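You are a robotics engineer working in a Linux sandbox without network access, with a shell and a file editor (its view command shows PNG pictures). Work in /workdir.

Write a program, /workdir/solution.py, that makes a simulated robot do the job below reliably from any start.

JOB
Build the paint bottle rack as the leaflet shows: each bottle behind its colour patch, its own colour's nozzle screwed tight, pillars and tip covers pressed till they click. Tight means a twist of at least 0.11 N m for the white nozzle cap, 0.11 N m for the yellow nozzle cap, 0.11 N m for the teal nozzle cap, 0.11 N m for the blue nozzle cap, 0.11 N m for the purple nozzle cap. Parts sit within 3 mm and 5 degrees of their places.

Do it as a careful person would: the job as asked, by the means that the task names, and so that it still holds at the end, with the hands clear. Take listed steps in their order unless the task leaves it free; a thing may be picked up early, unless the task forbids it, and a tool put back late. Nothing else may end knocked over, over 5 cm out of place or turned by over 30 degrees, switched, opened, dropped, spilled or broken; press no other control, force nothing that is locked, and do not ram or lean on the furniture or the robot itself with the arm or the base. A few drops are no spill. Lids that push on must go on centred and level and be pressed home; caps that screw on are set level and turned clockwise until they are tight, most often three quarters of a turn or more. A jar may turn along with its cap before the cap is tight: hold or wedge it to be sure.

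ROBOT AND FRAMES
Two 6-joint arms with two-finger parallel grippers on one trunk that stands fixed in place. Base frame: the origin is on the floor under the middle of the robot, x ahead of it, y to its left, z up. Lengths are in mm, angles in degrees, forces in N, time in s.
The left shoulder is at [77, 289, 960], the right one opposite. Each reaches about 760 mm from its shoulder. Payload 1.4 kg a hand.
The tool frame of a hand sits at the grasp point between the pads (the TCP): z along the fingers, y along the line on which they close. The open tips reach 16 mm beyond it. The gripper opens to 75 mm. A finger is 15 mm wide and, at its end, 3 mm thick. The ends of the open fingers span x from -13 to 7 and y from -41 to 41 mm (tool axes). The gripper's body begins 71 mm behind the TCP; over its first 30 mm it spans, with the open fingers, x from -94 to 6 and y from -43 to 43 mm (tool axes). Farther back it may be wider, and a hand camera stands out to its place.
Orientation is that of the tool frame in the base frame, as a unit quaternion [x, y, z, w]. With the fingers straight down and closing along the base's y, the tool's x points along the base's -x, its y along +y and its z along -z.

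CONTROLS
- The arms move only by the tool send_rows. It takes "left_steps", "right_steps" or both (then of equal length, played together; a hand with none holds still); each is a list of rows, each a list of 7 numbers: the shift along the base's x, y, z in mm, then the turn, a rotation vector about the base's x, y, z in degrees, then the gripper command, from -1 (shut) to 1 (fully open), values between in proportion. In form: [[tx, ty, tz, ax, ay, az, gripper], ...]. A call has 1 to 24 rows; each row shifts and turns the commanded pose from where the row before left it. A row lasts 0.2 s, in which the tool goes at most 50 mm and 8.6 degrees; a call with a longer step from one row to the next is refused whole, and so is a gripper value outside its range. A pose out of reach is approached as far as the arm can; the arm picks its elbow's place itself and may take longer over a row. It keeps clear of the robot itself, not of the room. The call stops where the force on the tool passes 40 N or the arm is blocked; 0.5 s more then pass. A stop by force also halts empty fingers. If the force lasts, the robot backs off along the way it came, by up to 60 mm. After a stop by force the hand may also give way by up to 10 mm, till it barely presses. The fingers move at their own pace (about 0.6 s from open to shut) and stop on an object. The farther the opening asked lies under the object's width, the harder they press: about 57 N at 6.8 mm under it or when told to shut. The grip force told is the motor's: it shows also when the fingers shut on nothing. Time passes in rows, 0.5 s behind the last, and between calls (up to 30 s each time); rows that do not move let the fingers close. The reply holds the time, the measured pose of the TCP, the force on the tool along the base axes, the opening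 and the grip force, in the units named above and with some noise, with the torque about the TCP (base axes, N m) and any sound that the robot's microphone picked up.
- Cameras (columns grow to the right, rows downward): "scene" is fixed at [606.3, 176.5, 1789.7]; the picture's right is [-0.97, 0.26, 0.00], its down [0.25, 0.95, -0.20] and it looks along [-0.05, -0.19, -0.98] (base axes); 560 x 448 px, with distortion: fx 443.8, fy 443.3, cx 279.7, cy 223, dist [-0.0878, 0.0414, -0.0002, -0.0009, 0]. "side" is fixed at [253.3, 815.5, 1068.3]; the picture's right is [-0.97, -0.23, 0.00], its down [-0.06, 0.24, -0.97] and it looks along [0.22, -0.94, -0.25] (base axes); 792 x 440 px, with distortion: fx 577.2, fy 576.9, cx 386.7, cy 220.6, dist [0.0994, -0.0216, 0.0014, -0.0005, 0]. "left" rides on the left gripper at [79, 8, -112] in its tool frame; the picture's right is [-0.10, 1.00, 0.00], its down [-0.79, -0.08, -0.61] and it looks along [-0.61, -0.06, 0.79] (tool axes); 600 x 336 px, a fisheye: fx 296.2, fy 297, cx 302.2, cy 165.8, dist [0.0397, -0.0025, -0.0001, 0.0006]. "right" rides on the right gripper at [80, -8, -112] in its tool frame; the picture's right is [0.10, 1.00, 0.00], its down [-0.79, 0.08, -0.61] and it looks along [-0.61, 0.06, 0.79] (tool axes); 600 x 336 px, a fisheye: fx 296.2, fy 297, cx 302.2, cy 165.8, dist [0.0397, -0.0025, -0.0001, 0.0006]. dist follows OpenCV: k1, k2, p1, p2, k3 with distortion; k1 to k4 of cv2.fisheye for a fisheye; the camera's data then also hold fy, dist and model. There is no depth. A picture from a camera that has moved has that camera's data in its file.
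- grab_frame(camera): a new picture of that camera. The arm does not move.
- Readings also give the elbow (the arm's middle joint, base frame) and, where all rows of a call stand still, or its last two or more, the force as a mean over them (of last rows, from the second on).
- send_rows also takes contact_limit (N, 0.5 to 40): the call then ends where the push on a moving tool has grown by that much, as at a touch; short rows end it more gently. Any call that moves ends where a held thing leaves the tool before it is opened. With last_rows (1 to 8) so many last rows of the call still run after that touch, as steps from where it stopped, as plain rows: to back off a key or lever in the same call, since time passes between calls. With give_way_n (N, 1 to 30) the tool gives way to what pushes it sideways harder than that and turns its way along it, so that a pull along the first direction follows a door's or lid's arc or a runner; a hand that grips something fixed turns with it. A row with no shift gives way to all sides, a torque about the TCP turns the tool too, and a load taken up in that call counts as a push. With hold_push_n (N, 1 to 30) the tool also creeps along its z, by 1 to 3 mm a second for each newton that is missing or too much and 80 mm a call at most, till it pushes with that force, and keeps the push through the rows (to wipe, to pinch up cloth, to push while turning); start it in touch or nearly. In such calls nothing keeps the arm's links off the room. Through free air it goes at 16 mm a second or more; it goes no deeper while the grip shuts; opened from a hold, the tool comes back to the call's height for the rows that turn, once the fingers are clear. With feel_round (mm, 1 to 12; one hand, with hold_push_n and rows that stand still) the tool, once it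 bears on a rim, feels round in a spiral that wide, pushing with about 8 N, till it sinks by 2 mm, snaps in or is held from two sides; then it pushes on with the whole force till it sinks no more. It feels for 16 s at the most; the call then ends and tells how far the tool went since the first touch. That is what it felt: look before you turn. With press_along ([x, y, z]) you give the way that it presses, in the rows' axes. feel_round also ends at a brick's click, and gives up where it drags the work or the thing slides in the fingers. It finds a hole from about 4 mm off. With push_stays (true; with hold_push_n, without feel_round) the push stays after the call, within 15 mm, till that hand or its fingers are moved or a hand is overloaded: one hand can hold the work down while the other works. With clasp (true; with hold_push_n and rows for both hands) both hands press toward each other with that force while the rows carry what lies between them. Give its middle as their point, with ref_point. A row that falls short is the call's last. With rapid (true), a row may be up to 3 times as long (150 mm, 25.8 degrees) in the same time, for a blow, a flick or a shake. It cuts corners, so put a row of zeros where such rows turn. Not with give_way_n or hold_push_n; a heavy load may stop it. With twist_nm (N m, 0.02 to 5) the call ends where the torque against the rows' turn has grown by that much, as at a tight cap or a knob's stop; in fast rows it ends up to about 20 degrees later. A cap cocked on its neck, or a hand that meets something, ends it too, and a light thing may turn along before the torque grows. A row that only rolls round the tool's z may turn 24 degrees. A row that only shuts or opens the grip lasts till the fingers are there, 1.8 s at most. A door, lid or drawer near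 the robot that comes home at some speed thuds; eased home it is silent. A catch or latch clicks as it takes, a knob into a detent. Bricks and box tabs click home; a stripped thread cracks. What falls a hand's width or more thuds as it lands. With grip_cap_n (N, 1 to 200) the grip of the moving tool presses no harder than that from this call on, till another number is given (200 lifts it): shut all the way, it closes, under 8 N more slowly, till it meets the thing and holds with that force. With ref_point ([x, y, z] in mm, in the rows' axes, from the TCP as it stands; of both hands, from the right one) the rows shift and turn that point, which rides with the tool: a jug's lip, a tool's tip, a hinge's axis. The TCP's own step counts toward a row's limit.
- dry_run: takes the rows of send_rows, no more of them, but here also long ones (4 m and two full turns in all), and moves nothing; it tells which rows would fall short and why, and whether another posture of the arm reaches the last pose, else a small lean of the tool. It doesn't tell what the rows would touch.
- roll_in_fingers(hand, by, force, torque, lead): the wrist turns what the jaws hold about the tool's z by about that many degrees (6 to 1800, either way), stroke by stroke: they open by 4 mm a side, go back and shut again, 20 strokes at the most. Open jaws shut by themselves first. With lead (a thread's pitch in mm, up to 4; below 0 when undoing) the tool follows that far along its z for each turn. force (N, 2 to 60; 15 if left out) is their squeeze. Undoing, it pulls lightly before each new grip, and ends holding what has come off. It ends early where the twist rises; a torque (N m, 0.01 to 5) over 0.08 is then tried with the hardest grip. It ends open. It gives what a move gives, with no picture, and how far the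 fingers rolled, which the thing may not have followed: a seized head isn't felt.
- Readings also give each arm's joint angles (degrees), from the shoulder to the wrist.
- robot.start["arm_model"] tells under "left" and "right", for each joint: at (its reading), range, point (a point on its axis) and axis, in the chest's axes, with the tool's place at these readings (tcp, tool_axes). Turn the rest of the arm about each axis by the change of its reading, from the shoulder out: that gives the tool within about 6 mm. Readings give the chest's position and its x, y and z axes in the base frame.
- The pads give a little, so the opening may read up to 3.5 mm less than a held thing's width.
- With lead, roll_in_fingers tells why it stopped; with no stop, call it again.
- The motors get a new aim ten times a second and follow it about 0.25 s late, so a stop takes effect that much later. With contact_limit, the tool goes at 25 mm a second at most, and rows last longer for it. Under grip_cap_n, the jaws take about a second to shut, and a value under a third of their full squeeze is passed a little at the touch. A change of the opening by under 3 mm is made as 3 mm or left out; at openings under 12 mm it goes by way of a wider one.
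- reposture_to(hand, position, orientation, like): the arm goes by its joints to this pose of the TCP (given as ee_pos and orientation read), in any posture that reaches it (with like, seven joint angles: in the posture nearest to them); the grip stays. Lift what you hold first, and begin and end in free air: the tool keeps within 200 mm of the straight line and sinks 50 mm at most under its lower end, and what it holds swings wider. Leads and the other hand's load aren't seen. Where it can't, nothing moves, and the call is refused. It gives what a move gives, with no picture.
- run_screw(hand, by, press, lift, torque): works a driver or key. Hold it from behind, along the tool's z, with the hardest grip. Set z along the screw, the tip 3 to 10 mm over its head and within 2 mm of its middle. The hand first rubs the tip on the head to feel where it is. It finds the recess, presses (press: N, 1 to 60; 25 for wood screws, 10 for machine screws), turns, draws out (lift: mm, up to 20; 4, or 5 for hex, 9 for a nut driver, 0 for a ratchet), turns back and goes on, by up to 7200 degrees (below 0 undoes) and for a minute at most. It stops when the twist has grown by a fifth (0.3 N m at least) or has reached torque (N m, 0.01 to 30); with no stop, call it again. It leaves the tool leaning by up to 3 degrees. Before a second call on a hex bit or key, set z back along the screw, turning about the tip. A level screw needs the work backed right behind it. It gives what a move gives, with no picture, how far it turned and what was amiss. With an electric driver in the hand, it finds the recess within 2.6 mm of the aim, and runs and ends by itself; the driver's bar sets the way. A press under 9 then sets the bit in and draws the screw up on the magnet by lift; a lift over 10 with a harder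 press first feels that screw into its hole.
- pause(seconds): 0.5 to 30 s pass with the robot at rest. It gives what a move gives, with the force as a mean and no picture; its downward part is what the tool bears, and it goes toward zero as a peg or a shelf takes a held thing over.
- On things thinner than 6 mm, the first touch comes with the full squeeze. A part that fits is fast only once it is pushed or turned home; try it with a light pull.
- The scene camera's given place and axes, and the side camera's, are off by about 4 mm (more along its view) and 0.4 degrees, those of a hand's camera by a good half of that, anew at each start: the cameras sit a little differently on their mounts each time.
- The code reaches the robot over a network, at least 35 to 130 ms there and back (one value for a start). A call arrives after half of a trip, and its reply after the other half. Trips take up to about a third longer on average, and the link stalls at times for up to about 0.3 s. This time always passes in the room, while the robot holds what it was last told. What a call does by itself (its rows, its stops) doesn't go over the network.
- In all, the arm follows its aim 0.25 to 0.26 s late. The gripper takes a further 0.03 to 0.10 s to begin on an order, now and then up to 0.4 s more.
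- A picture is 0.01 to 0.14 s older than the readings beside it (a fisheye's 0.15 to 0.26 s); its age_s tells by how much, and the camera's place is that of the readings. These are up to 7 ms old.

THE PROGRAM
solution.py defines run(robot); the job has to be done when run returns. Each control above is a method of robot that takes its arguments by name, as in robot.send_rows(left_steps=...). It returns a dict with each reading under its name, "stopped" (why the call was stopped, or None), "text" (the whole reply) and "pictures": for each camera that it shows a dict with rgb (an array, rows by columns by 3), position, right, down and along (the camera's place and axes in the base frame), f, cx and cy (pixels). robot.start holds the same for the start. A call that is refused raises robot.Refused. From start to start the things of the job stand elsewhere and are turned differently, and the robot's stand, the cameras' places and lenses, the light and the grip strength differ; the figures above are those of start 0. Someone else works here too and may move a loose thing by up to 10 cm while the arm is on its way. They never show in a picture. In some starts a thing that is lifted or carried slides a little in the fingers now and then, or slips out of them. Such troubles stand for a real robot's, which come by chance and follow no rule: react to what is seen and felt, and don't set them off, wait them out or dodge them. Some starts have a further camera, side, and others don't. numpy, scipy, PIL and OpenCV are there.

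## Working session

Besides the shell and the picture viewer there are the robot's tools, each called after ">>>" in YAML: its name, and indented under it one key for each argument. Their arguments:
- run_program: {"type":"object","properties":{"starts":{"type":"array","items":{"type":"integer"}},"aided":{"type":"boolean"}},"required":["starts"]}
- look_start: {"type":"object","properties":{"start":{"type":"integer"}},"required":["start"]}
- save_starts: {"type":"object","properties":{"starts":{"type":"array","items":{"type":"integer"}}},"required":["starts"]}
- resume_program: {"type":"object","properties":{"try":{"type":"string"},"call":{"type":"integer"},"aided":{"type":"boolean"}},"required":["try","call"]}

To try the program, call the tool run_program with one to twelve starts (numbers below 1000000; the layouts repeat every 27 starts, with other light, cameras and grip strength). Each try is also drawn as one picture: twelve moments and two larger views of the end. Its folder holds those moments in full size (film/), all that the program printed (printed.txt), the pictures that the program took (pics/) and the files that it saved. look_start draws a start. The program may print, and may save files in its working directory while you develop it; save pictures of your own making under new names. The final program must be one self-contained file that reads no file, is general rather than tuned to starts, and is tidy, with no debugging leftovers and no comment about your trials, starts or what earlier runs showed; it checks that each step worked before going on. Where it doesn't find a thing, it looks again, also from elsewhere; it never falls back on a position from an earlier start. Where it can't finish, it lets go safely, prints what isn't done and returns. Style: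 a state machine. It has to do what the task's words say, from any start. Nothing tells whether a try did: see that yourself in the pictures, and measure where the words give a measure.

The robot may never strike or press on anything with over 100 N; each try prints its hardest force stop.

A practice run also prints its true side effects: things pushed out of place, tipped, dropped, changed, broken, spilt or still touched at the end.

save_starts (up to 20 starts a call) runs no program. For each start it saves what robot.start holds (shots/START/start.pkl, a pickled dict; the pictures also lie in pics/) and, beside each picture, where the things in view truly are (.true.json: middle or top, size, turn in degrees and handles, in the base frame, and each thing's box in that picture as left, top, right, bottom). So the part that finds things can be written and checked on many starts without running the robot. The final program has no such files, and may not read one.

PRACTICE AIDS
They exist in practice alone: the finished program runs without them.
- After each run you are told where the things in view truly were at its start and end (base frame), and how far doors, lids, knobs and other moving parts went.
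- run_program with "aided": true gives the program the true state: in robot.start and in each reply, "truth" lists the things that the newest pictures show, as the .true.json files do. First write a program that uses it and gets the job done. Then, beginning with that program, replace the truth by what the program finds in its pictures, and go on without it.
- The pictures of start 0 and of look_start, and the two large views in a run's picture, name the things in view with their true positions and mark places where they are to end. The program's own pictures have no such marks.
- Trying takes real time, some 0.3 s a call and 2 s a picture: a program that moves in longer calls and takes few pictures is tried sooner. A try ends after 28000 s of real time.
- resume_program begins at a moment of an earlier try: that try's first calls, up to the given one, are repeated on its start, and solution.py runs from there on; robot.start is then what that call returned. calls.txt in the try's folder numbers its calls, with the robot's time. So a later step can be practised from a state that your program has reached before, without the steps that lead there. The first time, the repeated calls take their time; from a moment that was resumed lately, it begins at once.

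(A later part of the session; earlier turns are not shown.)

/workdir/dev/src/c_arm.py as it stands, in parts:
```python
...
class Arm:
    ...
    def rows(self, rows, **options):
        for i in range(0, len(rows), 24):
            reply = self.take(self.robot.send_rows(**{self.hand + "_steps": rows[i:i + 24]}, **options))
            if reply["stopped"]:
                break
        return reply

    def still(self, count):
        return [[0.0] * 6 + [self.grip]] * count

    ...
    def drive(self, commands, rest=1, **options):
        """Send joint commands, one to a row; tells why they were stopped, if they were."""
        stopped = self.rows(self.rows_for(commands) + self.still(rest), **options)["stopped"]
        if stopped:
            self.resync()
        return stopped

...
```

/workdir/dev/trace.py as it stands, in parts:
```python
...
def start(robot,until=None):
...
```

```bash
cd /workdir/dev/src; cat h_plans.py
```

```text
PITCH_STEP = 7.5
HOVER = 45.0
LEG_COST = 7.0


class Holds:
    """The ways to hold a kind of part, as poses of the tool in the part's frame.

    A way has a pitch (the hand's lean when the part stands), the height of the fingertips on the part, and
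    the depth by which they reach past its axis. Fitting asks for a pitch in a certain range. A lying part
    that is hard to reach can also be taken askew, but only to be laid down elsewhere.
    """

    def __init__(self, kind, pitches, heights, depths, fitting, slack, rise, squeeze, weight, sides=(0,)):
        self.kind, self.slack, self.rise, self.squeeze, self.weight = kind, slack, rise, squeeze, weight
        self.spins = np.arange(0, 360, kind.period or 15)
        pitch, height, depth, side = lattice(np.arange(pitches[0], pitches[1] + 1, PITCH_STEP), heights, depths, sides)
        self.per_pitch, self.straight = len(heights) * len(depths) * len(sides), len(pitch)
        R = hand_rotation(0, pitch)
        points = np.stack([depth * np.sign(pitch + 0.1), side, height], -1)
        self.cost = 0.1 * abs(height - heights[0]) + 0.3 * abs(depth - depths[0])
        low, best, high = fitting
        self.fitting_cost = np.where((low <= pitch) & (pitch <= high), ((pitch - best) / 12) ** 2, np.inf)
        self.openings = np.full(len(pitch), 2 * kind.radius + slack)
        if kind in (CAP, COVER):
            skew, lean = lattice([s for s in range(-165, 180, 15) if s], (30, 45, 52, 57))
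            endwise = abs(abs(skew) - 90) < 40
            R = np.vstack([R, about(0, skew) @ hand_rotation(0, 90 + lean)])
            points = np.vstack([points, np.outer(np.where(endwise, kind.length / 2, heights[0]), UP)])
            self.cost = np.r_[self.cost, 5 + 3 * abs(np.sin(np.radians(2 * skew)))]
            self.fitting_cost = np.r_[self.fitting_cost, np.full(len(skew), np.inf)]
            self.openings = np.r_[self.openings, np.where(endwise, kind.length + 4, 2.4 * kind.radius) + slack]
        self.tools = Pose(points - R @ TIP, R)


HOLDS = {holds.kind: holds for holds in (
    Holds(PILLAR, (-135, 142), (23, 29), (3.5, 0), (22, 42, 60), 18, 30, 200, 0.1),
    Holds(DECK, (0, 60), (9.5,), (0,), (7, 35, 60), 20, 35, 200, 0.5, (-30, 30)),
    Holds(BOTTLE, (-135, 142), (68, 73), (0, -6), (15, 45, 70), 14, 68, 30, 1.0),
    Holds(CAP, (-135, 142), (8.5,), (3.5, 0), (37, 55, 75), 16, 30, 200, 0.05),
    Holds(COVER, (-135, 142), (10,), (1.5, -0.5, -2), (30, 48, 75), 18, 30, 200, 0.0))}


def clearance(hand, q, tools, opening, solids, load=None, finger_worth=3):
    """Room round the hand, its load and the forearm for an array of tool poses.

    Close to a part that has just been seen, the room round the fingers counts several times over.
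    """
    solids = [s for s in solids if s.distance(tools.p).min() < 330]
    fingers, body = finger_balls(opening), body_balls(hand)
    if load is not None:
        fingers = np.vstack([fingers, load])
    groups = [(*link_balls(hand, q), 1), (tools(body[:, :3]), body[:, 3] + 4, 1), (tools(fingers[:, :3]), fingers[:, 3], finger_worth)]
    room = np.min([worth * ((points[..., 2] - radii).min(-1) - TABLE) for points, radii, worth in groups], 0)
    for points, radii, worth in groups:
        free = room > 0
        room[free] = np.minimum(room[free], worth * gaps(points[free], radii, solids, 30.0 / worth))
    return room


def paced(hand, a, b):
    """Joint readings from a to b, one to a row, with a gentle start and end."""
    tools = forward(hand, np.linspace(a, b, 6))
    shifts, turns = np.diff(tools.p, axis=0), turn_of(tools.R[1:] @ tools.inv().R[:-1])
    count = int(5 * max(np.linalg.norm(shifts, axis=1).max() / 42, np.linalg.norm(turns, axis=1).max() / 7.8) + 2)
    speeds = np.minimum(np.minimum(np.arange(count) + 1, count - np.arange(count)) * 0.45, 1)
    return a + np.outer(speeds.cumsum() / speeds.sum(), b - a)


def route(arm, goal, opening, solids, load=None):
    """Joint readings along a short and free way to a pose of the tool."""
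    def stations(pose):
        inward = unit((shoulder(arm.hand) - pose.p) * [1, 1, 0])
        shifts = [up * UP + back * inward for up, back in ((40, 0), (80, 10), (130, 40), (180, 100), (20, 70), (90, 110))]
        return [[]] + [[q] for q in (arm.model.joints(pose.shifted(shift)) for shift in shifts) if freedom(q) > 1]

    def slack(path):
        path = np.vstack([arm.q, path])
        path = np.vstack([np.linspace(a, b, 3)[:2] for a, b in zip(path, path[1:])] + [path[-1]])
        tools = arm.model.tools(path)
        room = clearance(arm.hand, path, tools, opening, solids, load, 1)
        ends = [0.7 * room[i] - 1 + 0.2 * np.linalg.norm(tools.p - tools.p[i], axis=1) for i in (0, -1)]
        return (room - np.minimum(24, np.minimum(*ends))).min()

    end = arm.model.joints(goal)
    if joint_margin(end) < 1:
        raise Trouble("out of reach")
    high = arm.model.joints(Pose(shoulder(arm.hand) + [300, -60 * SIDE[arm.hand], 40], hand_rotation(0, 30)))
    ways = [[arm.q] + a + via + b + [end] for a, via, b in itertools.product(stations(arm.pose), ([], [high]), stations(goal))]
    paths = sorted((np.vstack([paced(arm.hand, a, b) for a, b in zip(way, way[1:])]) for way in ways), key=len)
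    best, best_slack = None, -8.0
    for path in paths:
        found = slack(path)
        if found > best_slack:
            best, best_slack = path, found
        if found >= 0:
            break
    if best is None:
        raise Trouble("no free way")
    return best


def viewpoint(arm, target, azimuth, lean, distance, solids):
    """A free pose of the tool, as near to the one asked as can be, from which the camera sees the target beside the fingers."""
    changes = np.array(lattice((0, -12, 12, -24, 24), (0, -8, 8, 16, 24, 36), (0, -35, 35, 70, 120)), float).T
    azimuth, lean, distance = ([azimuth, lean, distance] + changes).T
    R = hand_rotation(azimuth, lean)
    tools = Pose(target - hand_rotation(azimuth, lean + 24)[..., 2] * distance[:, None] - R @ arm.model.mount.p, R)
    q = arm.model.joints(tools)
    free = (freedom(q) > 6) & (clearance(arm.hand, q, tools, 75, solids, None, 1) >= 25)
    if not free.any():
        raise Trouble("no place to look from")
    return tools[np.where(free, ((changes / [12, 8, 35]) ** 2).sum(1), np.inf).argmin()]


def pose_costs(arm, tools, opening, solids, rise, least_freedom=3.0):
    """Cost of each of an array of tool poses that are reached from above; infinite where one is not possible."""
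    q = arm.model.joints(tools)
    free = np.minimum(freedom(q), freedom(arm.model.joints(tools.shifted(rise * UP))))
    costs, room = np.full(len(q), np.inf), np.full(len(q), 30.0)
    usable = (free > least_freedom) & (tools(np.array([[86, 0, -121], [-83, 0, -97]]))[..., 2].min(1) > TABLE + 16)
    for height in (0, rise / 2, rise):
        if usable.any():
            found = clearance(arm.hand, q[usable], tools[usable].shifted(height * UP), opening, solids)
            room[usable] = np.minimum(room[usable], found)
            usable &= room > 4
    costs[usable] = (12 / room[usable]) ** 2 + 10 / free[usable] + ((q[usable, 4] - 90) / 45) ** 2 + (q[usable, 5] / 120) ** 2
    return costs


def fitting_costs(arm, holds, tools, solids):
    """Fitting wants spare reach, and a wrist that is not bent sideways much."""
    costs = pose_costs(arm, tools, 2 * holds.kind.radius + holds.slack / 2, solids, holds.rise, 7.0)
    return costs + ((arm.model.joints(tools)[:, 4] - 90) / 25) ** 2


class Options:
    """For each way to hold a part that rests in a pose: the best pose of one arm's tool, and its cost."""

    def __init__(self, arm, holds, pose, solids, fitting):
        is_lying = abs(pose.R[2, 2]) < 0.7
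        spins = np.degrees(np.arctan2(pose.R[2, 1], pose.R[2, 0])) + np.array([0.0, 180.0]) if is_lying else holds.spins
        tools = (pose @ spin(spins))[:, None] @ holds.tools
        extra = holds.fitting_cost if fitting else holds.cost
        wanted = np.isfinite(extra) & (is_lying | (np.arange(len(extra)) < holds.straight)) & (tools.R[..., 2, 2] < -0.2)
        costs = np.full(wanted.shape, np.inf)
        if fitting:
            costs[wanted] = fitting_costs(arm, holds, tools[wanted], solids)
        else:
            for opening in np.unique(holds.openings[wanted.any(0)]):
                chosen = wanted & (holds.openings == opening)
                costs[chosen] = pose_costs(arm, tools[chosen], opening, solids, HOVER)
        self.costs = costs.min(0) + extra
        self.tools = tools[costs.argmin(0), np.arange(len(extra))]

    def allow_tipping(self, holds):
        """Let the part be set down one step of pitch off level, from where it tips into place."""
        tipping = copy.deepcopy(self)
        for shift in (-holds.per_pitch, holds.per_pitch):
            own = np.arange(holds.straight)
            other = np.clip(own + shift, 0, holds.straight - 1)
            better = self.costs[other] + 2.5 < tipping.costs[own]
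            own, other = own[better], other[better]
            tipping.costs[own], tipping.tools.p[own], tipping.tools.R[own] = self.costs[other] + 2.5, self.tools.p[other], self.tools.R[other]
        return tipping


class Leg:
    """One carry: the arm, how it takes the part, its tool's pose where it lets go, and the part's pose there."""

    def __init__(self, arm, hold, take, give, stop, cost):
        self.arm, self.hold, self.take, self.give, self.cost = arm, hold, take, give, cost
        self.goal, self.is_last = stop.pose, stop.is_last


class Stop:
    """A pose in which a part rests on its way, with each arm's options there and the best leg onward."""

    def __init__(self, arms, holds, pose, solids, is_last=False):
        self.pose, self.is_last = pose, is_last
        self.take = {arm: Options(arm, holds, pose, solids, is_last) for arm in arms}
        tips = not holds.kind.period and not is_last
        self.give = {arm: options.allow_tipping(holds) if tips else options for arm, options in self.take.items()}
        self.leg, self.cost = None, 0.0 if is_last else np.inf

    def consider(self, other):
        for arm, options in self.take.items():
            costs = options.costs + other.give[arm].costs + other.cost + LEG_COST
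            hold = costs.argmin()
            if costs[hold] < self.cost:
                self.cost = costs[hold]
                self.leg = Leg(arm, hold, options.tools[hold], other.give[arm].tools[hold], other, self.cost)


def plan_leg(arms, thing, goal, solids, spots, shunned):
    """The next leg of the cheapest way from where a part rests to the goal, by up to two stops on the table.

    Grasps like the shunned ones, which have failed, cost more.
    """
    kind, holds = thing.kind, HOLDS[thing.kind]
    start = Stop(arms, holds, thing.pose, solids)
    if not any(np.isfinite(options.costs).any() for options in start.take.values()):
        return None
    for options, failed in itertools.product(start.take.values(), shunned):
        options.costs += 6 * (np.degrees(Rotation.from_matrix(options.tools.R @ failed.R.T).magnitude()) < 12)
    end, stops = Stop(arms, holds, goal, solids, True), []
    start.consider(end)
    for count, spot in enumerate(itertools.islice(spots, 8)):
        if start.cost < 2 * LEG_COST + 5 + 5 * count:
            break
        poses = [kind.resting(*spot, yaw, 0) for yaw in range(0, max(kind.period, 1), 15)]
        if thing.pose.R[2, 2] < 0.7:
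            poses += [kind.resting(*spot, yaw, 90) for yaw in range(0, 360, 30)]
        new = [Stop(arms, holds, pose, solids) for pose in poses]
        stops += new
        for stop, other in itertools.chain(zip(new, itertools.repeat(end)), itertools.product(stops, stops), itertools.product([start], stops)):
            stop.consider(other)
    return start.leg


def resting_place(arm, thing, spots, wish, solids):
    """The pose of the tool, most like the one wished, in which a held part comes to rest on one of the spots."""
    kind, middle = thing.kind, UP * thing.kind.length / 2
    azimuth, lean = lattice(heading(wish.R[:, 1]) - 90 + np.arange(-90, 91, 10), np.arange(-60, 76, 1.5))
    R = hand_rotation(azimuth, lean)
    parts = Pose(np.zeros((len(R), 3)), R) @ thing.local
    tilt = np.degrees(np.arccos(np.clip(parts.R[:, 2, 2], -1, 1)))
    off_level = abs(tilt[:, None] - kind.tilts).min(1)
    level = off_level < (4 if kind.period else 11)
    R, parts, off_level = R[level], parts[level], off_level[level]
    lowest = parts(thing.balls()[:, :3])[..., 2].min(1)
    for spot in itertools.islice(spots, 8 * level.any()):
        tools = Pose(np.c_[spot - parts(middle[None])[:, 0, :2], kind.level - lowest], R)
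        costs = pose_costs(arm, tools, arm.opening + HOLDS[kind].slack / 2, solids, 30)
        costs += (off_level / 5) ** 2 + (np.degrees(Rotation.from_matrix(R @ wish.R.T).magnitude()) / 6) ** 1.5
        if np.isfinite(costs).any():
            return tools[costs.argmin()]
    raise Trouble(f"no place to set the {thing} down")


def stroke_plan(arms, cap, solids):
    """The arm, the lean and the azimuths of the longest free clockwise stroke round a cap."""
    best, azimuths = (0, None, None, None), np.arange(110.0, -111, -5)
    for arm, lean in itertools.product(arms, (52, 45, 58, 38, 65)):
        tools = stroke_tools(cap, azimuths, lean)
        q = arm.model.joints(tools)
        free = (freedom(q) > 5) & (abs(q[:, 4] - 90) < 60) & (clearance(arm.hand, q, tools, 42, solids) > 12)
        runs = np.split(azimuths, np.nonzero(~free)[0])
        longest = max([runs[0]] + [run[1:] for run in runs[1:]], key=len)
        spare = max(len(longest) - 21, 0)
        longest = longest[spare // 2:][:21]
        worth = len(longest) + 0.1 * spare - 0.15 * abs(lean - 52)
        if worth > best[0]:
            best = worth, arm, lean, longest
    if best[0] < 4:
        raise Trouble(f"no room to turn the {cap}")
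    return best[1:]


def stroke_tools(cap, azimuths, lean):
    R = hand_rotation(azimuths, lean)
    return Pose(cap.pose(9 * UP) + 5.5 * about(2, azimuths)[..., 0] - R @ TIP, R)
```

```bash
cd /workdir/dev/src; cat j_hands.py k_fitting.py m_job.py
```

```text
FIRST_LOOKS = [(520, -30, 20, 15), (600, 0, 30, 30), (480, 0, 40, 5), (560, 60, 35, 20)]
SURVEY = {  # what to look at, from the middle of the base, and the azimuth, lean and distance of the look
    "right": [(-160, -40, 0, -5, 330), (-70, -120, 65, 12, 330), (-20, 20, 25, 35, 330), (50, -240, 45, 18, 300),
              (80, -250, 0, 8, 300), (-100, -240, -45, 12, 300), (-100, -260, 0, -8, 300), (-60, -60, -15, 22, 350)],
    "left": [(-60, 30, -20, 15, 420), (-70, 120, -65, 12, 370), (-20, -20, -25, 35, 370), (50, 240, -45, 18, 340),
             (-100, 240, 45, 12, 340), (-100, 260, 0, -8, 340), (-60, 60, 15, 22, 390)]}


class Hands:
    """Looking, travelling, taking and setting down: what both arms do for every part."""

    def __init__(self, robot):
        self.robot, self.belief = robot, Belief()
        self.table = Table(self.belief)
        self.arms = [Arm(robot, self.belief, hand) for hand in SIDE]
        scene = robot.start["pictures"]["scene"]
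        R = Rotation.from_matrix(np.transpose([scene["right"], scene["down"], scene["along"]])).as_matrix()
        self.scene_camera = Frame(self.belief, Pose(scene["position"], R), None, [3, 3, 5, 0.35, 0.35, 0.35])

    def other(self, arm):
        return self.arms[1 - self.arms.index(arm)]

    def nearest_arm(self, point):
        return self.arms[int(point[1] < 0)]

    def load(self, arm):
        """The part in an arm's hand, if any."""
        return next((thing for thing in self.table.things if thing.parent is arm.model), None)

    def travel(self, arm, goal):
        thing, balls = self.load(arm), None
        if thing:
            balls = thing.balls()
            balls[:, :3] = thing.local(balls[:, :3])
        solids = self.table.obstacles(thing) + self.other(arm).solids()
        stopped = arm.follow(route(arm, goal, max(arm.opening, arm.asked_opening), solids, balls), rest=2)
        if stopped:
            raise Trouble(stopped)

    def park(self, arm):
        side = SIDE[arm.hand]
        goal = Pose([250, 410 * side, 1020], hand_rotation(25 * side, 15))
        if np.linalg.norm(arm.pose.p - goal.p) > 40:
            self.travel(arm, goal)

    def picture(self, arm):
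        picture = self.robot.grab_frame(camera=arm.hand)["pictures"][arm.hand]
        hulls = map(arm.model.camera.local.inv(), hand_hulls(arm.opening + (arm.grip == -1)))
        return self.table.add_view(picture, arm.model.camera, self.other(arm).solids(), hulls)

    def look(self, arm):
        """Measure the parts in a new picture of a hand's camera; tells which of them it shows."""
        return self.table.observe(self.picture(arm))

    def look_over_table(self):
        picture = self.robot.grab_frame(camera="scene")["pictures"]["scene"]
        return self.table.observe(self.table.add_view(picture, self.scene_camera, self.arms[0].solids() + self.arms[1].solids()))

    def go_to_see(self, arm, target, azimuth, lean, distance):
        self.park(self.other(arm))
        goal = viewpoint(arm, target, azimuth, lean, distance, self.table.obstacles() + self.other(arm).solids())
        arm.asked_opening = 75.0
        self.travel(arm, goal)

    def see_fingers(self, arm, view):
        """Learn from the outline of the open fingers how the camera sits on the hand."""
        match = Match([view], fingers_shape(), arm.pose, self.belief.between(arm.model, view.frame), [], True)
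        if match.support > 0.6 and arm.opening > 74:
            self.belief.update(arm.model, view.frame, 0.2 * match.information, 0.2 * match.pull)

    def survey(self):
        """Look at the table from many sides, which also teaches the errors of both arms, and find the parts."""
        table = self.table
        for (x, y, azimuth, lean), arm in itertools.product(FIRST_LOOKS, self.arms[::-1]):
            if not table.base.known:
                self.go_to_see(arm, np.array([x, -SIDE[arm.hand] * y, TABLE]), -SIDE[arm.hand] * azimuth, lean, 420)
                view = self.picture(arm)
                table.find_base(view)
                table.observe(view)
        if not table.base.known:
            raise Trouble("the base is nowhere to be seen")
        for arm in self.arms[::-1]:
            for x, y, *way in SURVEY[arm.hand]:
                with contextlib.suppress(Trouble):
                    self.go_to_see(arm, table.base.pose.p + [x, y, -12], *way)
                    self.look(arm)
                    self.see_fingers(arm, table.views[-1])
            self.park(arm)
        self.look_over_table()
        table.search_all()
        table.ground = [thing.centre[:2] for thing in table.things if thing.known]

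    def find(self, thing):
        """Look for a part from one place after another, first where it was or where its like are."""
        table = self.table
        alike = [other.centre for other in table.of(thing.kind) if other.known and other.parent is None]
        centre = thing.centre if thing.missed_since else np.mean(alike or [table.base.pose.p], 0)
        targets = table.base.pose.p + np.transpose(lattice((-220, -80, 80), (-300, -170, 0, 170, 300), [-12]))
        targets = [centre] * 2 + sorted(targets, key=lambda target: np.linalg.norm(target - centre))
        if table.search(thing, 0.6):
            return
        for count, target in enumerate(targets):
            arm = self.nearest_arm(target)
            with contextlib.suppress(Trouble):
                azimuth = heading(target - shoulder(arm.hand)) + 25 * (-1) ** count
                self.go_to_see(arm, np.r_[target[:2], TABLE], azimuth, -5, 260)
                self.look(arm)
                if count and table.search(thing, 0.6 if count < 5 else 0.5):
                    return
        raise Trouble(f"the {thing} is nowhere to be seen")

    def confirm(self, arm, thing):
        """Look at a resting part from near by; it has to be about where and as it was thought to be."""
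        table, before = self.table, thing.pose
        thing.loosen(0.7)
        if thing not in self.look(arm) and thing.missed_since is None and np.linalg.norm(thing.pose.p - before.p) < 6:
            thing.missed_since = table.view_count
        if thing.missed_since:
            table.lose(thing)
        elif thing.kind in (PILLAR, COVER):
            ways = table.either_way(thing, thing.pose, table.views[-1:], table.solids(thing))
            if ways[-1][0] > ways[0][0] + 0.05:
                thing.put(ways[-1][1], 1)
        step = before.to(thing.pose)
        if not thing.known or np.linalg.norm(step[:3]) > 12 or angle_between(before.R[:, 2], thing.pose.R[:, 2]) > 12:
            raise Trouble(f"the {thing} is not as it was")

    def take(self, thing, leg):
        arm, holds = leg.arm, HOLDS[thing.kind]
        hold, opening = thing.pose.inv() @ leg.take, holds.openings[leg.hold]
        self.park(self.other(arm))
        arm.asked_opening = opening
        self.travel(arm, leg.take.shifted(HOVER * UP))
        self.confirm(arm, thing)
        goal = thing.pose @ hold
        if pose_costs(arm, goal[None], opening - 3, self.table.obstacles(thing), HOVER, 1.0)[0] == np.inf:
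            raise Trouble(f"no room to take the {thing}")
        arm.move(goal.shifted(12 * UP), step=12, rest=0)
        arm.line_up(Pose(TIP), goal @ Pose(TIP), [0.2, 0.2, 0.2], 10, 1.2)
        arm.lower(Pose(TIP), goal @ Pose(TIP), 0)
        before, is_askew = arm.pose, leg.hold >= holds.straight
        arm.set_opening(0, 15 if is_askew else holds.squeeze)
        if not (8 < arm.opening < opening - 5 if is_askew else abs(arm.opening + 1 - 2 * thing.kind.radius) < 3):
            arm.set_opening(opening, 200)
            raise Trouble(f"the fingers did not close on the {thing}")
        held = before.inv() @ thing.pose
        thing.put(arm.pose @ (held if is_askew else centred(held, thing.kind, hold)), 0.7, arm.model)
        arm.weight, arm.held_width = holds.weight, arm.opening
        arm.move(arm.pose.shifted(HOVER * UP), step=12, rest=2)
        if not is_askew:
            self.see_load(arm)

    def see_load(self, arm):
        """Measure how a part sits in the fingers; it may have slid. Tells which parts the picture shows."""
        thing = self.load(arm)
        if not arm.is_holding:
            raise Trouble(f"the {thing} has slipped from the fingers")
        shown = self.look(arm)
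        if thing not in shown:
            thing.loosen(5)
            if self.table.measure(thing, self.table.views[-1], self.table.solids(thing)):
                shown.append(thing)
        return shown

    def let_go(self, arm, rise):
        arm.weight = 0.0
        arm.relax()
        arm.set_opening(arm.opening + 10, 200)
        arm.move(arm.pose.shifted(rise * UP), step=10, rest=2)

    def set_down(self, arm, spots, wish):
        """Put the held part on the table, to be taken again in another way."""
        thing, table = self.load(arm), self.table
        kind = thing.kind
        goal = resting_place(arm, thing, spots, wish, table.obstacles(thing))
        self.travel(arm, goal.shifted(30 * UP))
        self.see_load(arm)
        goal = resting_place(arm, thing, [(goal @ thing.local)(UP * kind.length / 2)[:2]], goal, table.obstacles(thing))
        if gaps((goal @ thing.local)(thing.balls()[None, :, :3]), thing.balls()[:, 3], table.solids(thing))[0] < 8 and kind is not DECK:
            raise Trouble(f"something is where the {thing} was to go")
        arm.move(goal.shifted(8 * UP), step=10, rest=0)
        for _ in range(3):
            if arm.pose.p[2] > goal.p[2] + 0.8:
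                arm.lower(Pose(), goal, 1.5)
        tilt = 90 * round(angle_between(thing.pose.R[:, 2], UP) / 90)
        thing.put(kind.resting(*thing.centre[:2], heading(thing.pose.R[:, 2 if tilt == 90 else 0]), tilt), 2.5)
        self.let_go(arm, HOVER)
        if thing not in self.look(arm) and not thing.missed_since:
            thing.loosen(3)


def centred(held, kind, hold):
    """A part's pose in the tool once the fingers have closed on it and squared it up."""
    grip = hold(TIP) * [0, kind is DECK, 1]
    if kind.period:
        across = held.R[:, abs(held.R[1]).argmax()]
        R = swing(across, Y * np.sign(across[1]))
    else:
        R = swing(held.R[:, 2], held.R[:, 2] * [1, 0, 1])
    held = held.turned(R, held(grip))
    return held.shifted(-held(grip)[1] * Y)
CAP_SEAT, CAP_TIGHT, CAP_LEAD = 99.5, 95.0, 3.0
TIGHT_TWIST = 0.2
FITS = {  # height above the seat of the first touch, weights of the part's turns when lining up, and whether it clicks
    PILLAR: (11.5, [0.15, 0.15, 0], True), DECK: (11.8, [0.8, 0.3, 2.8], False), BOTTLE: (50.0, [0.3, 0.3, 0.5], False),
    CAP: (9.3, [0.15, 0.15, 0], False), COVER: (12.5, [0.15, 0.15, 0], True)}
GAP = 7.0


class Step:
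    """One part to be fitted: the parts that will do, what it goes on, and where on that."""

    def __init__(self, things, parent, place):
        self.things, self.parent, self.local = things, parent, Pose(place)
        self.thing, self.is_done = things[0], False
        self.troubles, self.shunned = 0, []

    @property
    def seat(self):
        return self.parent.pose @ self.local


class Fitter(Hands):
    """Putting parts in their places."""

    def offer(self, arm, step):
        """Bring the held part over its seat; tells the turn about the seat's axis that suits the arm."""
        thing, holds = step.thing, HOLDS[step.thing.kind]
        spins = spin(np.arange(0, 360, thing.kind.period or 5))
        tools = step.seat @ spins @ thing.local.inv()
        costs = fitting_costs(arm, holds, tools, self.table.obstacles(thing))
        if costs.min() == np.inf:
            raise Trouble(f"the {thing} cannot be fitted as it is held")
        self.travel(arm, tools[costs.argmin()].shifted((FITS[thing.kind][0] + GAP + 12) * UP))
        return spins[costs.argmin()]

    def aim(self, arm, step, turned, offset):
        """Line the held part up just over its first touch, by what the camera shows of both."""
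        thing = step.thing
        contact, weights, _ = FITS[thing.kind]

        def goal():
            return (step.seat @ turned).shifted(contact * UP + offset)

        for count in range(4):
            shown = self.see_load(arm)
            if thing not in shown:
                raise Trouble(f"the {thing} does not show in the fingers")
            miss = thing.pose.to(goal())
            if np.linalg.norm(miss[:3] + GAP * UP) > 7:
                arm.move((goal() @ thing.local.inv()).shifted((GAP + 2) * UP), step=8, rest=0)
            before = arm.pose
            arm.line_up(thing.local, goal(), weights, GAP)
            if count and np.linalg.norm(arm.pose.p - before.p) < 2:
                break
            arm.drive([], rest=1)
        return goal()

    def height(self, step):
        return step.seat.inv()(step.thing.pose.p)[2]

    def push(self, arm, thing, goal, force):
        stopped = arm.press(goal @ thing.local.inv(), thing.local.p, force, rest=2)
        if stopped:
            raise Trouble(stopped)

    def enter(self, arm, step):
        """Lower the held part till it goes in; after a miss, try a little nearer to the camera or farther from it."""
        thing = step.thing
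        contact, turned = FITS[thing.kind][0], self.offer(arm, step)
        for reach in (0, 0, 2.5, -2.5, 4.5, -4.5):
            offset = reach * unit(arm.pose.R[:, 2] * [1, 1, 0])
            goal = self.aim(arm, step, turned, offset)
            arm.lower(thing.local, goal, 5)
            self.push(arm, thing, goal.shifted(-8 * UP), 2.5)
            if self.height(step) < contact - 5:
                return turned
            arm.relax()
            arm.move((goal @ thing.local.inv()).shifted((GAP + 2) * UP), step=6, rest=2)
            self.table.base.loosen(0.5)
            step.parent.loosen(1)
        raise Trouble(f"the {thing} does not go in")

    def press_home(self, arm, step, turned):
        thing, seat = step.thing, step.seat @ turned
        if thing.kind is BOTTLE:
            arm.move((seat @ thing.local.inv()).shifted(3 * UP), step=8)
        arm.heard = ""
        for force in (6, 10, 13, 16, 19, 22, 25, 28) if FITS[thing.kind][2] else (2, 4, 7):
            self.push(arm, thing, seat, force)
            if arm.heard if FITS[thing.kind][2] else self.height(step) < 1:
                break
        else:
            if FITS[thing.kind][2] or self.height(step) > 3:
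                raise Trouble(f"the {thing} does not go home")

    def fit(self, arm, step):
        """Put the held part in its place, let go of it and see that it sits there."""
        thing = step.thing
        turned = self.enter(arm, step)
        self.press_home(arm, step, turned)
        thing.put(step.seat @ turned, 2, step.parent)
        self.table.base.loosen(1.5)
        step.parent.loosen(1)
        self.let_go(arm, 12 if thing.kind is CAP else HOLDS[thing.kind].rise)
        self.check_seat(arm, step)

    def check_seat(self, arm, step):
        """See that a part sits in its place, if need be from farther off."""
        thing = step.thing
        for azimuth in (None, 0, 30, -30):
            if azimuth is not None:
                self.go_to_see(arm, thing.centre, heading(thing.centre - shoulder(arm.hand)) + azimuth, 35, 240)
            if thing in self.look(arm):
                off = step.local.inv() @ thing.local
                if np.linalg.norm(off.p) < 2.5 and angle_between(off.R[:, 2], UP) < 3:
                    return
        raise Trouble(f"the {thing} does not sit in its place")

    def screw(self, step):
        """Turn a seated cap clockwise, stroke by stroke, till two strokes in a row meet the twist of a tight cap."""
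        cap, bottle = step.thing, step.parent
        arm, lean, azimuths = stroke_plan(self.arms, cap, self.table.obstacles(cap, bottle))
        self.park(self.other(arm))
        arm.asked_opening = 42
        self.travel(arm, stroke_tools(cap, azimuths[len(azimuths) // 2], lean).shifted(25 * UP))
        self.look(arm)
        arm.move(stroke_tools(cap, azimuths[len(azimuths) // 2], lean), step=8, rest=0)
        turned, stops = 0.0, 0
        while stops < 2:
            if turned > 1500:
                raise Trouble(f"the {cap} does not get tight")
            back = np.arange(azimuths[0], arm.azimuth, -7.0)[::-1]
            arm.follow(arm.model.joints(stroke_tools(cap, np.r_[back, azimuths[0]], lean)), rest=2)
            self.look(arm)
            start = stroke_tools(cap, azimuths[0], lean)
            arm.line_up(Pose(TIP), start @ Pose(TIP), [0.1, 0.1, 0.02], 0, 1.5)
            arm.set_opening(0, 24 + max(turned - 800, 0) / 40)
            if abs(arm.opening + 1 - 2 * CAP.radius) > 3:
                raise Trouble(f"the fingers did not close on the {cap}")
            before, stroke = arm.azimuth, np.linspace(azimuths[0], azimuths[-1], len(azimuths) * 3 // 4 + 1)[1:]
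            stopped = arm.follow(arm.model.joints(stroke_tools(cap, stroke, lean)), learn=False, twist_nm=TIGHT_TWIST)
            angle = before - arm.azimuth
            turned += angle
            stops = (stops if angle < 15 else 0) + 1 if stopped else 0
            height = max(cap.local.p[2] - CAP_LEAD * angle / 360, CAP_TIGHT)
            cap.put(bottle.pose @ Pose(height * UP), 0.6, bottle)
            bottle.loosen(1.5)
            self.table.base.loosen(0.7)
            arm.set_opening(42, 200)
        step.local = Pose(CAP_TIGHT * UP)
        arm.move(arm.pose.shifted(25 * UP), step=10, rest=2)
        cap.loosen(2)
        self.check_seat(arm, step)
MOST_TROUBLES = 8


class Job:
    """The state machine: each state is a method that returns the next one, and any trouble leads to recover."""

    def __init__(self, robot):
        self.robot, self.hands = robot, Fitter(robot)
        self.table = table = self.hands.table
        base = table.base
        bottles, caps, covers = ({colour: table.of(kind, colour)[0] for colour in COLOURS} for kind in (BOTTLE, CAP, COVER))
        self.stages = [
            [Step(table.of(PILLAR), base, stud) for stud in STUDS[:2]],
            [Step(table.of(PILLAR), base, stud) for stud in STUDS[2:]],
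            [Step([table.deck], base, PILLAR_BODY * UP)],
            [Step([bottles[colour]], base, SLOTS[colour] * Y) for colour in COLOURS],
            [Step([caps[colour]], bottles[colour], CAP_SEAT * UP) for colour in COLOURS],
            [Step([covers[colour]], caps[colour], 30 * UP) for colour in COLOURS]]
        self.step, self.leg = self.stages[0][0], None

    def run(self):
        state = self.survey
        while state:
            try:
                state = state()
            except (Trouble, self.robot.Refused) as trouble:
                print(f"{state.__name__}: {trouble}")
                self.step.troubles += 1
                state = self.recover if self.step.troubles < MOST_TROUBLES + 3 else self.report

    def pending(self):
        """The steps of the first stage that is not complete."""
        return next(filter(None, ([step for step in stage if not step.is_done] for stage in self.stages)), [])

    def survey(self):
        self.hands.survey()
        for thing in self.table.things:
            if not thing.known:
                self.hands.find(thing)
        return self.choose

    def choose(self):
        """Take the easiest of the steps that are due, or go on with the part that is under way."""
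        steps = sorted(self.pending(), key=lambda step: step is not self.step)
        if not steps:
            return self.finish
        self.step, plans = steps[0], []
        for step in steps:
            loose = [thing for thing in step.things if thing.parent is None]
            for thing in sorted(loose, key=lambda thing: (thing is not step.thing, np.linalg.norm(thing.centre - step.seat.p))):
                if not thing.known:
                    self.step, step.thing = step, thing
                    return self.find
                if not plans or min(plan[0].cost for plan in plans) > 4 * LEG_COST:
                    spots = self.table.free_spots(thing) if thing.kind is not DECK else []
                    leg = plan_leg(self.hands.arms, thing, step.seat, self.table.obstacles(thing), spots, step.shunned)
                    plans += [(leg, step, thing)] if leg else []
        if not plans:
            raise Trouble(f"no way to fit the {self.step.thing}")
        self.leg, self.step, self.step.thing = min(plans, key=lambda plan: plan[0].cost)
        return self.take

    def find(self):
        self.hands.find(self.step.thing)
        return self.choose

    def take(self):
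        self.step.shunned.append(self.leg.take)
        self.hands.take(self.step.thing, self.leg)
        return self.fit if self.leg.is_last else self.set_down

    def set_down(self):
        thing = self.step.thing
        spots = itertools.chain([self.leg.goal(UP * thing.kind.length / 2)[:2]], self.table.free_spots(thing))
        self.hands.set_down(self.leg.arm, spots, self.leg.give)
        self.step.shunned.pop()
        return self.choose

    def fit(self):
        self.hands.fit(self.leg.arm, self.step)
        self.step.is_done = self.step.thing.kind is not CAP
        return self.choose if self.step.is_done else self.screw

    def screw(self):
        self.hands.screw(self.step)
        self.step.is_done = True
        return self.choose

    def recover(self):
        """Get the hands free and clear, and go on from what the table shows."""
        hands, thing = self.hands, self.step.thing
        for arm in hands.arms:
            if hands.load(arm) and arm.is_holding:
                arm.relax()
                arm.move(arm.pose.shifted(HOLDS[thing.kind].rise * UP), step=8, rest=2)
                hands.set_down(arm, self.table.free_spots(thing), arm.pose)
            elif hands.load(arm):
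                arm.weight = 0.0
                hands.look(arm)
                self.table.lose(thing)
        if self.step.troubles >= MOST_TROUBLES:
            return self.finish
        if not self.table.ground:
            return self.survey
        if thing.parent is not None and not self.step.is_done:
            return self.screw if thing.kind is CAP else self.finish
        return self.choose

    def finish(self):
        for arm in self.hands.arms:
            self.hands.park(arm)
        return self.report

    def report(self):
        undone = [str(step.thing) for stage in self.stages for step in stage if not step.is_done]
        print("Not fitted: " + ", ".join(undone) if undone else "The rack is built.")


def run(robot):
    Job(robot).run()
```

>>> run_program:
  starts: [0]

```text
start 0: the program ran to its end; ended at 105 s after 49 calls; force stops 0; side effects: br pillar1 is still touched; picture: runs/027_start0/film.png
truly, at the start (base frame, mm): rack deck middle [399.0, -4.0, 738.0], turned -87.0 degrees; white square bottle middle [388.0, 232.0, 774.0], turned -173.0 degrees; yellow square bottle middle [498.0, 247.0, 774.0], turned -83.0 degrees; teal square bottle middle [382.0, 304.0, 774.0], turned -69.0 degrees; blue square bottle middle [617.0, 241.0, 774.0], turned -90.0 degrees; purple square bottle middle [456.0, 319.0, 774.0], turned -175.0 degrees; rack pillar middle [499.0, 143.0, 747.0], turned -108.0 degrees; rack pillar middle [470.0, 59.0, 747.0], turned -108.0 degrees; rack pillar middle [483.0, -65.0, 729.0], turned 173.0 degrees; rack pillar middle [480.0, -162.0, 729.0], turned -154.0 degrees; white nozzle cap middle [371.0, -273.0, 735.0], turned -102.0 degrees; white tip cover middle [638.0, -320.0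, 729.0], turned -123.0 degrees; yellow nozzle cap middle [777.0, -221.0, 735.0], turned -168.0 degrees; yellow tip cover middle [648.0, -258.0, 729.0], turned -108.0 degrees; teal nozzle cap middle [695.0, -210.0, 735.0], turned 81.0 degrees; teal tip cover middle [467.0, -232.0, 729.0], turned -112.0 degrees
truly, at the end (base frame, mm): rack deck middle [399.0, -4.0, 738.0], turned -87.0 degrees; white square bottle middle [388.0, 232.0, 774.0], turned -173.0 degrees; yellow square bottle middle [498.0, 247.0, 774.0], turned -83.0 degrees; teal square bottle middle [382.0, 304.0, 774.0], turned -69.0 degrees; blue square bottle middle [617.0, 241.0, 774.0], turned -90.0 degrees; purple square bottle middle [456.0, 319.0, 774.0], turned -175.0 degrees; rack pillar middle [499.0, 143.0, 747.0], turned -108.0 degrees; rack pillar middle [610.0, 181.0, 788.0], turned -78.0 degrees; rack pillar middle [483.0, -65.0, 729.0], turned 173.0 degrees; rack pillar middle [480.0, -162.0, 729.0], turned -154.0 degrees; white nozzle cap middle [371.0, -273.0, 735.0], turned -102.0 degrees; white tip cover middle [638.0, -320.0, 729.0], turned -123.0 degrees; yellow nozzle cap middle [777.0, -221.0, 735.0], turned -168.0 degrees; yellow tip cover middle [648.0, -258.0, 729.0], turned -108.0 degrees; teal nozzle cap middle [695.0, -210.0, 735.0], turned 81.0 degrees; teal tip cover middle [467.0, -232.0, 729.0], turned -112.0 degrees
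```

```bash
cd /workdir; cat runs/027_start0/log.txt | cut -c1-260; ls runs/027_start0
```

```text
    0 SURVEY pillar cpu 1
    7    observe #1 seen 1 bas:280/294 [ 0.1  0.  -0.2] 0.0s
    9    observe #2 seen 1 bas:151/156 [-1.7  2.   0.5] 0.0s
   12    observe #3 seen 1 bas:305/314 [4.3 4.  4.8] 0.0s
   15    observe #4 seen 1 bas:304/311 [0.8 0.7 0.2] 0.0s
   18    observe #5 seen 1 bas:241/243 [-1.4  2.5  1.6] 0.0s
   21    observe #6 seen 1 bas:283/296 [ 0.  -0.3 -2.1] 0.0s
   23    observe #7 seen 1 bas:239/247 [ 0.8 -0.5  0.2] 0.0s
   26    observe #8 seen 1 bas:266/281 [ 0.3 -0.8  0.1] 0.0s
   29    observe #9 seen 1 bas:256/271 [ 1.1 -2.3  0.3] 0.0s
   36    observe #10 seen 1 bas:L244/247 [-2.5  0.9  0.1] 0.1s
   39    observe #11 seen 1 bas:321/333 [-2.4  2.4 -3.2] 0.0s
   42    observe #12 seen 1 bas:307/317 [-3.7  0.5  1.9] 0.0s
   45    observe #13 seen 1 bas:233/240 [-0.1 -0.4  0.7] 0.0s
   49    observe #14 seen 1 bas:224/230 [2.3 0.3 0.9] 0.0s
   51    observe #15 seen 1 bas:277/285 [ 0.   1.8 -1.8] 0.0s
   54    observe #16 seen 1 bas:306/323 [0.9 0.8 0.2] 0.0s
   58    observe #17 seen 1 bas:422/424 [ 5.7 -1.   4.6] 0.0s
   58    search leaflet True 0.81 0.00 (array([663.,  64., 720.]), np.float64(1.0)) 1.0s
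   58    search deck True 0.74 0.00 (array([394.,  -1., 738.]), np.float64(1.0)) 2.6s
   58    search purple bottle False 0.62 0.62  4.3s
   58    search blue bottle False 0.64 0.63  4.1s
   58    search teal bottle False 0.61 0.60  4.2s
   58    search yellow bottle True 0.74 0.74 (array([494., 250., 774.]), np.float64(1.0)) 4.0s
   58    search white bottle True 0.87 0.87 (array([384., 236., 774.]), np.float64(1.0)) 1.9s
   58    search purple bottle True 0.77 0.76 (array([452., 322., 774.]), np.float64(1.0)) 4.1s
   58    search blue bottle True 0.73 0.72 (array([612., 244., 774.]), np.float64(1.0)) 4.0s
   58    search teal bottle True 0.81 0.81 (array([378., 308., 774.]), np.float64(1.0)) 1.2s
   58    search pillar True 1.01 0.00 (array([465.,  63., 747.]), np.float64(1.0)) 0.6s
   58    search pillar True 0.97 0.00 (array([495., 147., 747.]), np.float64(1.0)) 0.5s
   58    search pillar True 0.90 0.90 (array([478., -62., 729.]), np.float64(0.0)) 1.1s
   58    search pillar True 0.92 0.32 (array([ 475., -159.,  729.]), np.float64(0.0)) 1.1s
   58    search purple cap True 0.95 0.95 (array([ 552., -228.,  735.]), np.float64(0.0)) 0.6s
   58    search blue cap True 0.85 0.83 (array([ 481., -314.,  735.]), np.float64(0.0)) 0.6s
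   58    search teal cap True 0.96 0.95 (array([ 689., -207.,  735.]), np.float64(0.0)) 0.6s
   58    search yellow cap True 0.88 0.86 (array([ 770., -218.,  735.]), np.float64(0.0)) 0.6s
   58    search white cap True 0.76 0.75 (array([ 365., -270.,  735.]), np.float64(0.0)) 3.6s
   58    search purple cover True 0.91 0.90 (array([ 498., -243.,  727.]), np.float64(0.0)) 0.6s
   58    search blue cover True 0.84 0.83 (array([ 392., -212.,  727.]), np.float64(-0.0)) 0.6s
   58    search teal cover True 1.05 0.60 (array([ 462., -229.,  730.]), np.float64(1.0)) 0.6s
   58    search yellow cover True 1.04 0.64 (array([ 642., -255.,  730.]), np.float64(1.0)) 0.6s
   58    search white cover True 0.88 0.73 (array([ 632., -317.,  730.]), np.float64(1.0)) 2.3s
   58    plan_leg pillar left -29/37 0/37 hold92 last=True cost 8 to [603. 185. 742.] 0.8s
   58 TAKE pillar cpu 49
   92    observe #18 seen 15 bas:291/304 [-1.1 -1.5 -0.9] pil:66/84 [0.1 0.  0. ] 0.2s
   95    line_up True [ -4.2   2.1 -10.3   0.8   1.3   0. ]
   97    lower [-0.8 -0.6 -0.6  0.2  0.3 -0.1]
   98    set_opening 0 -> 16.8 57.3N
   99    observe #19 seen 15 bas:274/291 [0.2 1.5 0. ] pil:52/52 [ 0.1 -0.  -0.5] 0.2s
   99 FIT pillar cpu 50
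  102    observe #20 seen 4 bas:127/132 [-0.1  0.3 -0.9] pil:52/52 [-0.3 -0.   0.1] 0.1s
  105    line_up True [-3.1  0.7 -8.2  0.6  0.7  0.2]
Traceback (most recent call last):
  File "<string>", line 66, in start
  File "/workdir/dev/src/m_job.py", line 25, in run
    state = state()
  File "<string>", line 56, in w
  File "/workdir/dev/src/m_job.py", line 80, in fit
    self.hands.fit(self.leg.arm, self.step)
    ~~~~~~~~~~~~~~^^^^^^^^^^^^^^^^^^^^^^^^^
  File "/workdir/dev/src/k_fitting.py", line 99, in fit
    turned = self.enter(arm, step)
  File "/workdir/dev/src/k_fitting.py", line 72, in enter
    goal = self.aim(arm, step, turned, offset)
  File "/workdir/dev/src/k_fitting.py", line 55, in aim
    arm.drive([], rest=1)
    ~~~~~~~~~^^^^^^^^^^^^
  File "/workdir/dev/src/c_arm.py", line 74, in drive
    stopped = self.rows(self.rows_for(commands) + self.still(rest), **options)["stopped"]
                        ~~~~~~~~~~~~~^^^^^^^^^^
  File "/workdir/dev/src/c_arm.py", line 61, in rows_for
    for q in np.clip(commands, JOINT_RANGE[:, 0] + 0.5, JOINT_RANGE[:, 1] - 0.5):
             ~~~~~~~^^^^^^^^^^^^^^^^^^^^^^^^^^^^^^^^^^^^^^^^^^^^^^^^^^^^^^^^^^^^
ValueError: operands could not be broadcast together with shapes (0,) (6,) (6,) 
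  105 END cpu 50
calls.txt
film
film.png
log.txt
pics
printed.txt
solution.py
v001.jpg
v002.jpg
v003.jpg
v004.jpg
v005.jpg
v006.jpg
v007.jpg
v008.jpg
v009.jpg
v010.jpg
v011.jpg
v012.jpg
v013.jpg
v014.jpg
v015.jpg
v016.jpg
v017.jpg
v018.jpg
v019.jpg
v020.jpg
```

```bash
cd /workdir; python - <<'E'
import re
p='dev/src/k_fitting.py';s=open(p).read()
s=s.replace("arm.drive([], rest=1)","arm.rows(arm.still(1))");open(p,'w').write(s)
E
cat > solution.py <<'E'
exec(open('/workdir/dev/trace.py').read())
def run(robot): start(robot)
E
```

```text
(no output)
```

>>> run_program:
  starts: [0]

```text
start 0: the program ran to its end; ended at 2363 s after 1341 calls; force stops 0; side effects: none; picture: runs/028_start0/film.png
truly, at the start (base frame, mm): rack deck middle [399.0, -4.0, 738.0], turned -87.0 degrees; white square bottle middle [388.0, 232.0, 774.0], turned -173.0 degrees; yellow square bottle middle [498.0, 247.0, 774.0], turned -83.0 degrees; teal square bottle middle [382.0, 304.0, 774.0], turned -69.0 degrees; blue square bottle middle [617.0, 241.0, 774.0], turned -90.0 degrees; purple square bottle middle [456.0, 319.0, 774.0], turned -175.0 degrees; rack pillar middle [499.0, 143.0, 747.0], turned -108.0 degrees; rack pillar middle [470.0, 59.0, 747.0], turned -108.0 degrees; rack pillar middle [483.0, -65.0, 729.0], turned 173.0 degrees; rack pillar middle [480.0, -162.0, 729.0], turned -154.0 degrees; white nozzle cap middle [371.0, -273.0, 735.0], turned -102.0 degrees; white tip cover middle [638.0, -320.0, 729.0], turned -123.0 degrees; yellow nozzle cap middle [777.0, -221.0, 735.0], turned -168.0 degrees; yellow tip cover middle [648.0, -258.0, 729.0], turned -108.0 degrees; teal nozzle cap middle [695.0, -210.0, 735.0], turned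 81.0 degrees; teal tip cover middle [467.0, -232.0, 729.0], turned -112.0 degrees
truly, at the end (base frame, mm): rack deck middle [464.0, 83.0, 724.0], turned -87.0 degrees; white square bottle middle [588.0, 149.0, 791.0], turned 141.0 degrees; yellow square bottle middle [591.0, 76.0, 796.0], turned -89.0 degrees; teal square bottle middle [589.0, 22.0, 796.0], turned -89.0 degrees; blue square bottle middle [590.0, -39.0, 796.0], turned -90.0 degrees; purple square bottle middle [589.0, -100.0, 796.0], turned -180.0 degrees; rack pillar middle [608.0, -141.0, 769.0], turned 153.0 degrees; rack pillar middle [608.0, 181.0, 769.0], turned -78.0 degrees; rack pillar middle [572.0, -141.0, 769.0], turned 52.0 degrees; rack pillar middle [572.0, 181.0, 769.0], turned -156.0 degrees; white nozzle cap middle [617.0, 186.0, 833.0], turned -17.0 degrees; white tip cover middle [638.0, -320.0, 729.0], turned -123.0 degrees; yellow nozzle cap middle [777.0, -221.0, 735.0], turned -168.0 degrees; yellow tip cover middle [648.0, -258.0, 729.0], turned -108.0 degrees; teal nozzle cap middle [695.0, -210.0, 735.0], turned 81.0 degrees; teal tip cover middle [467.0, -232.0, 729.0], turned -112.0 degrees
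```

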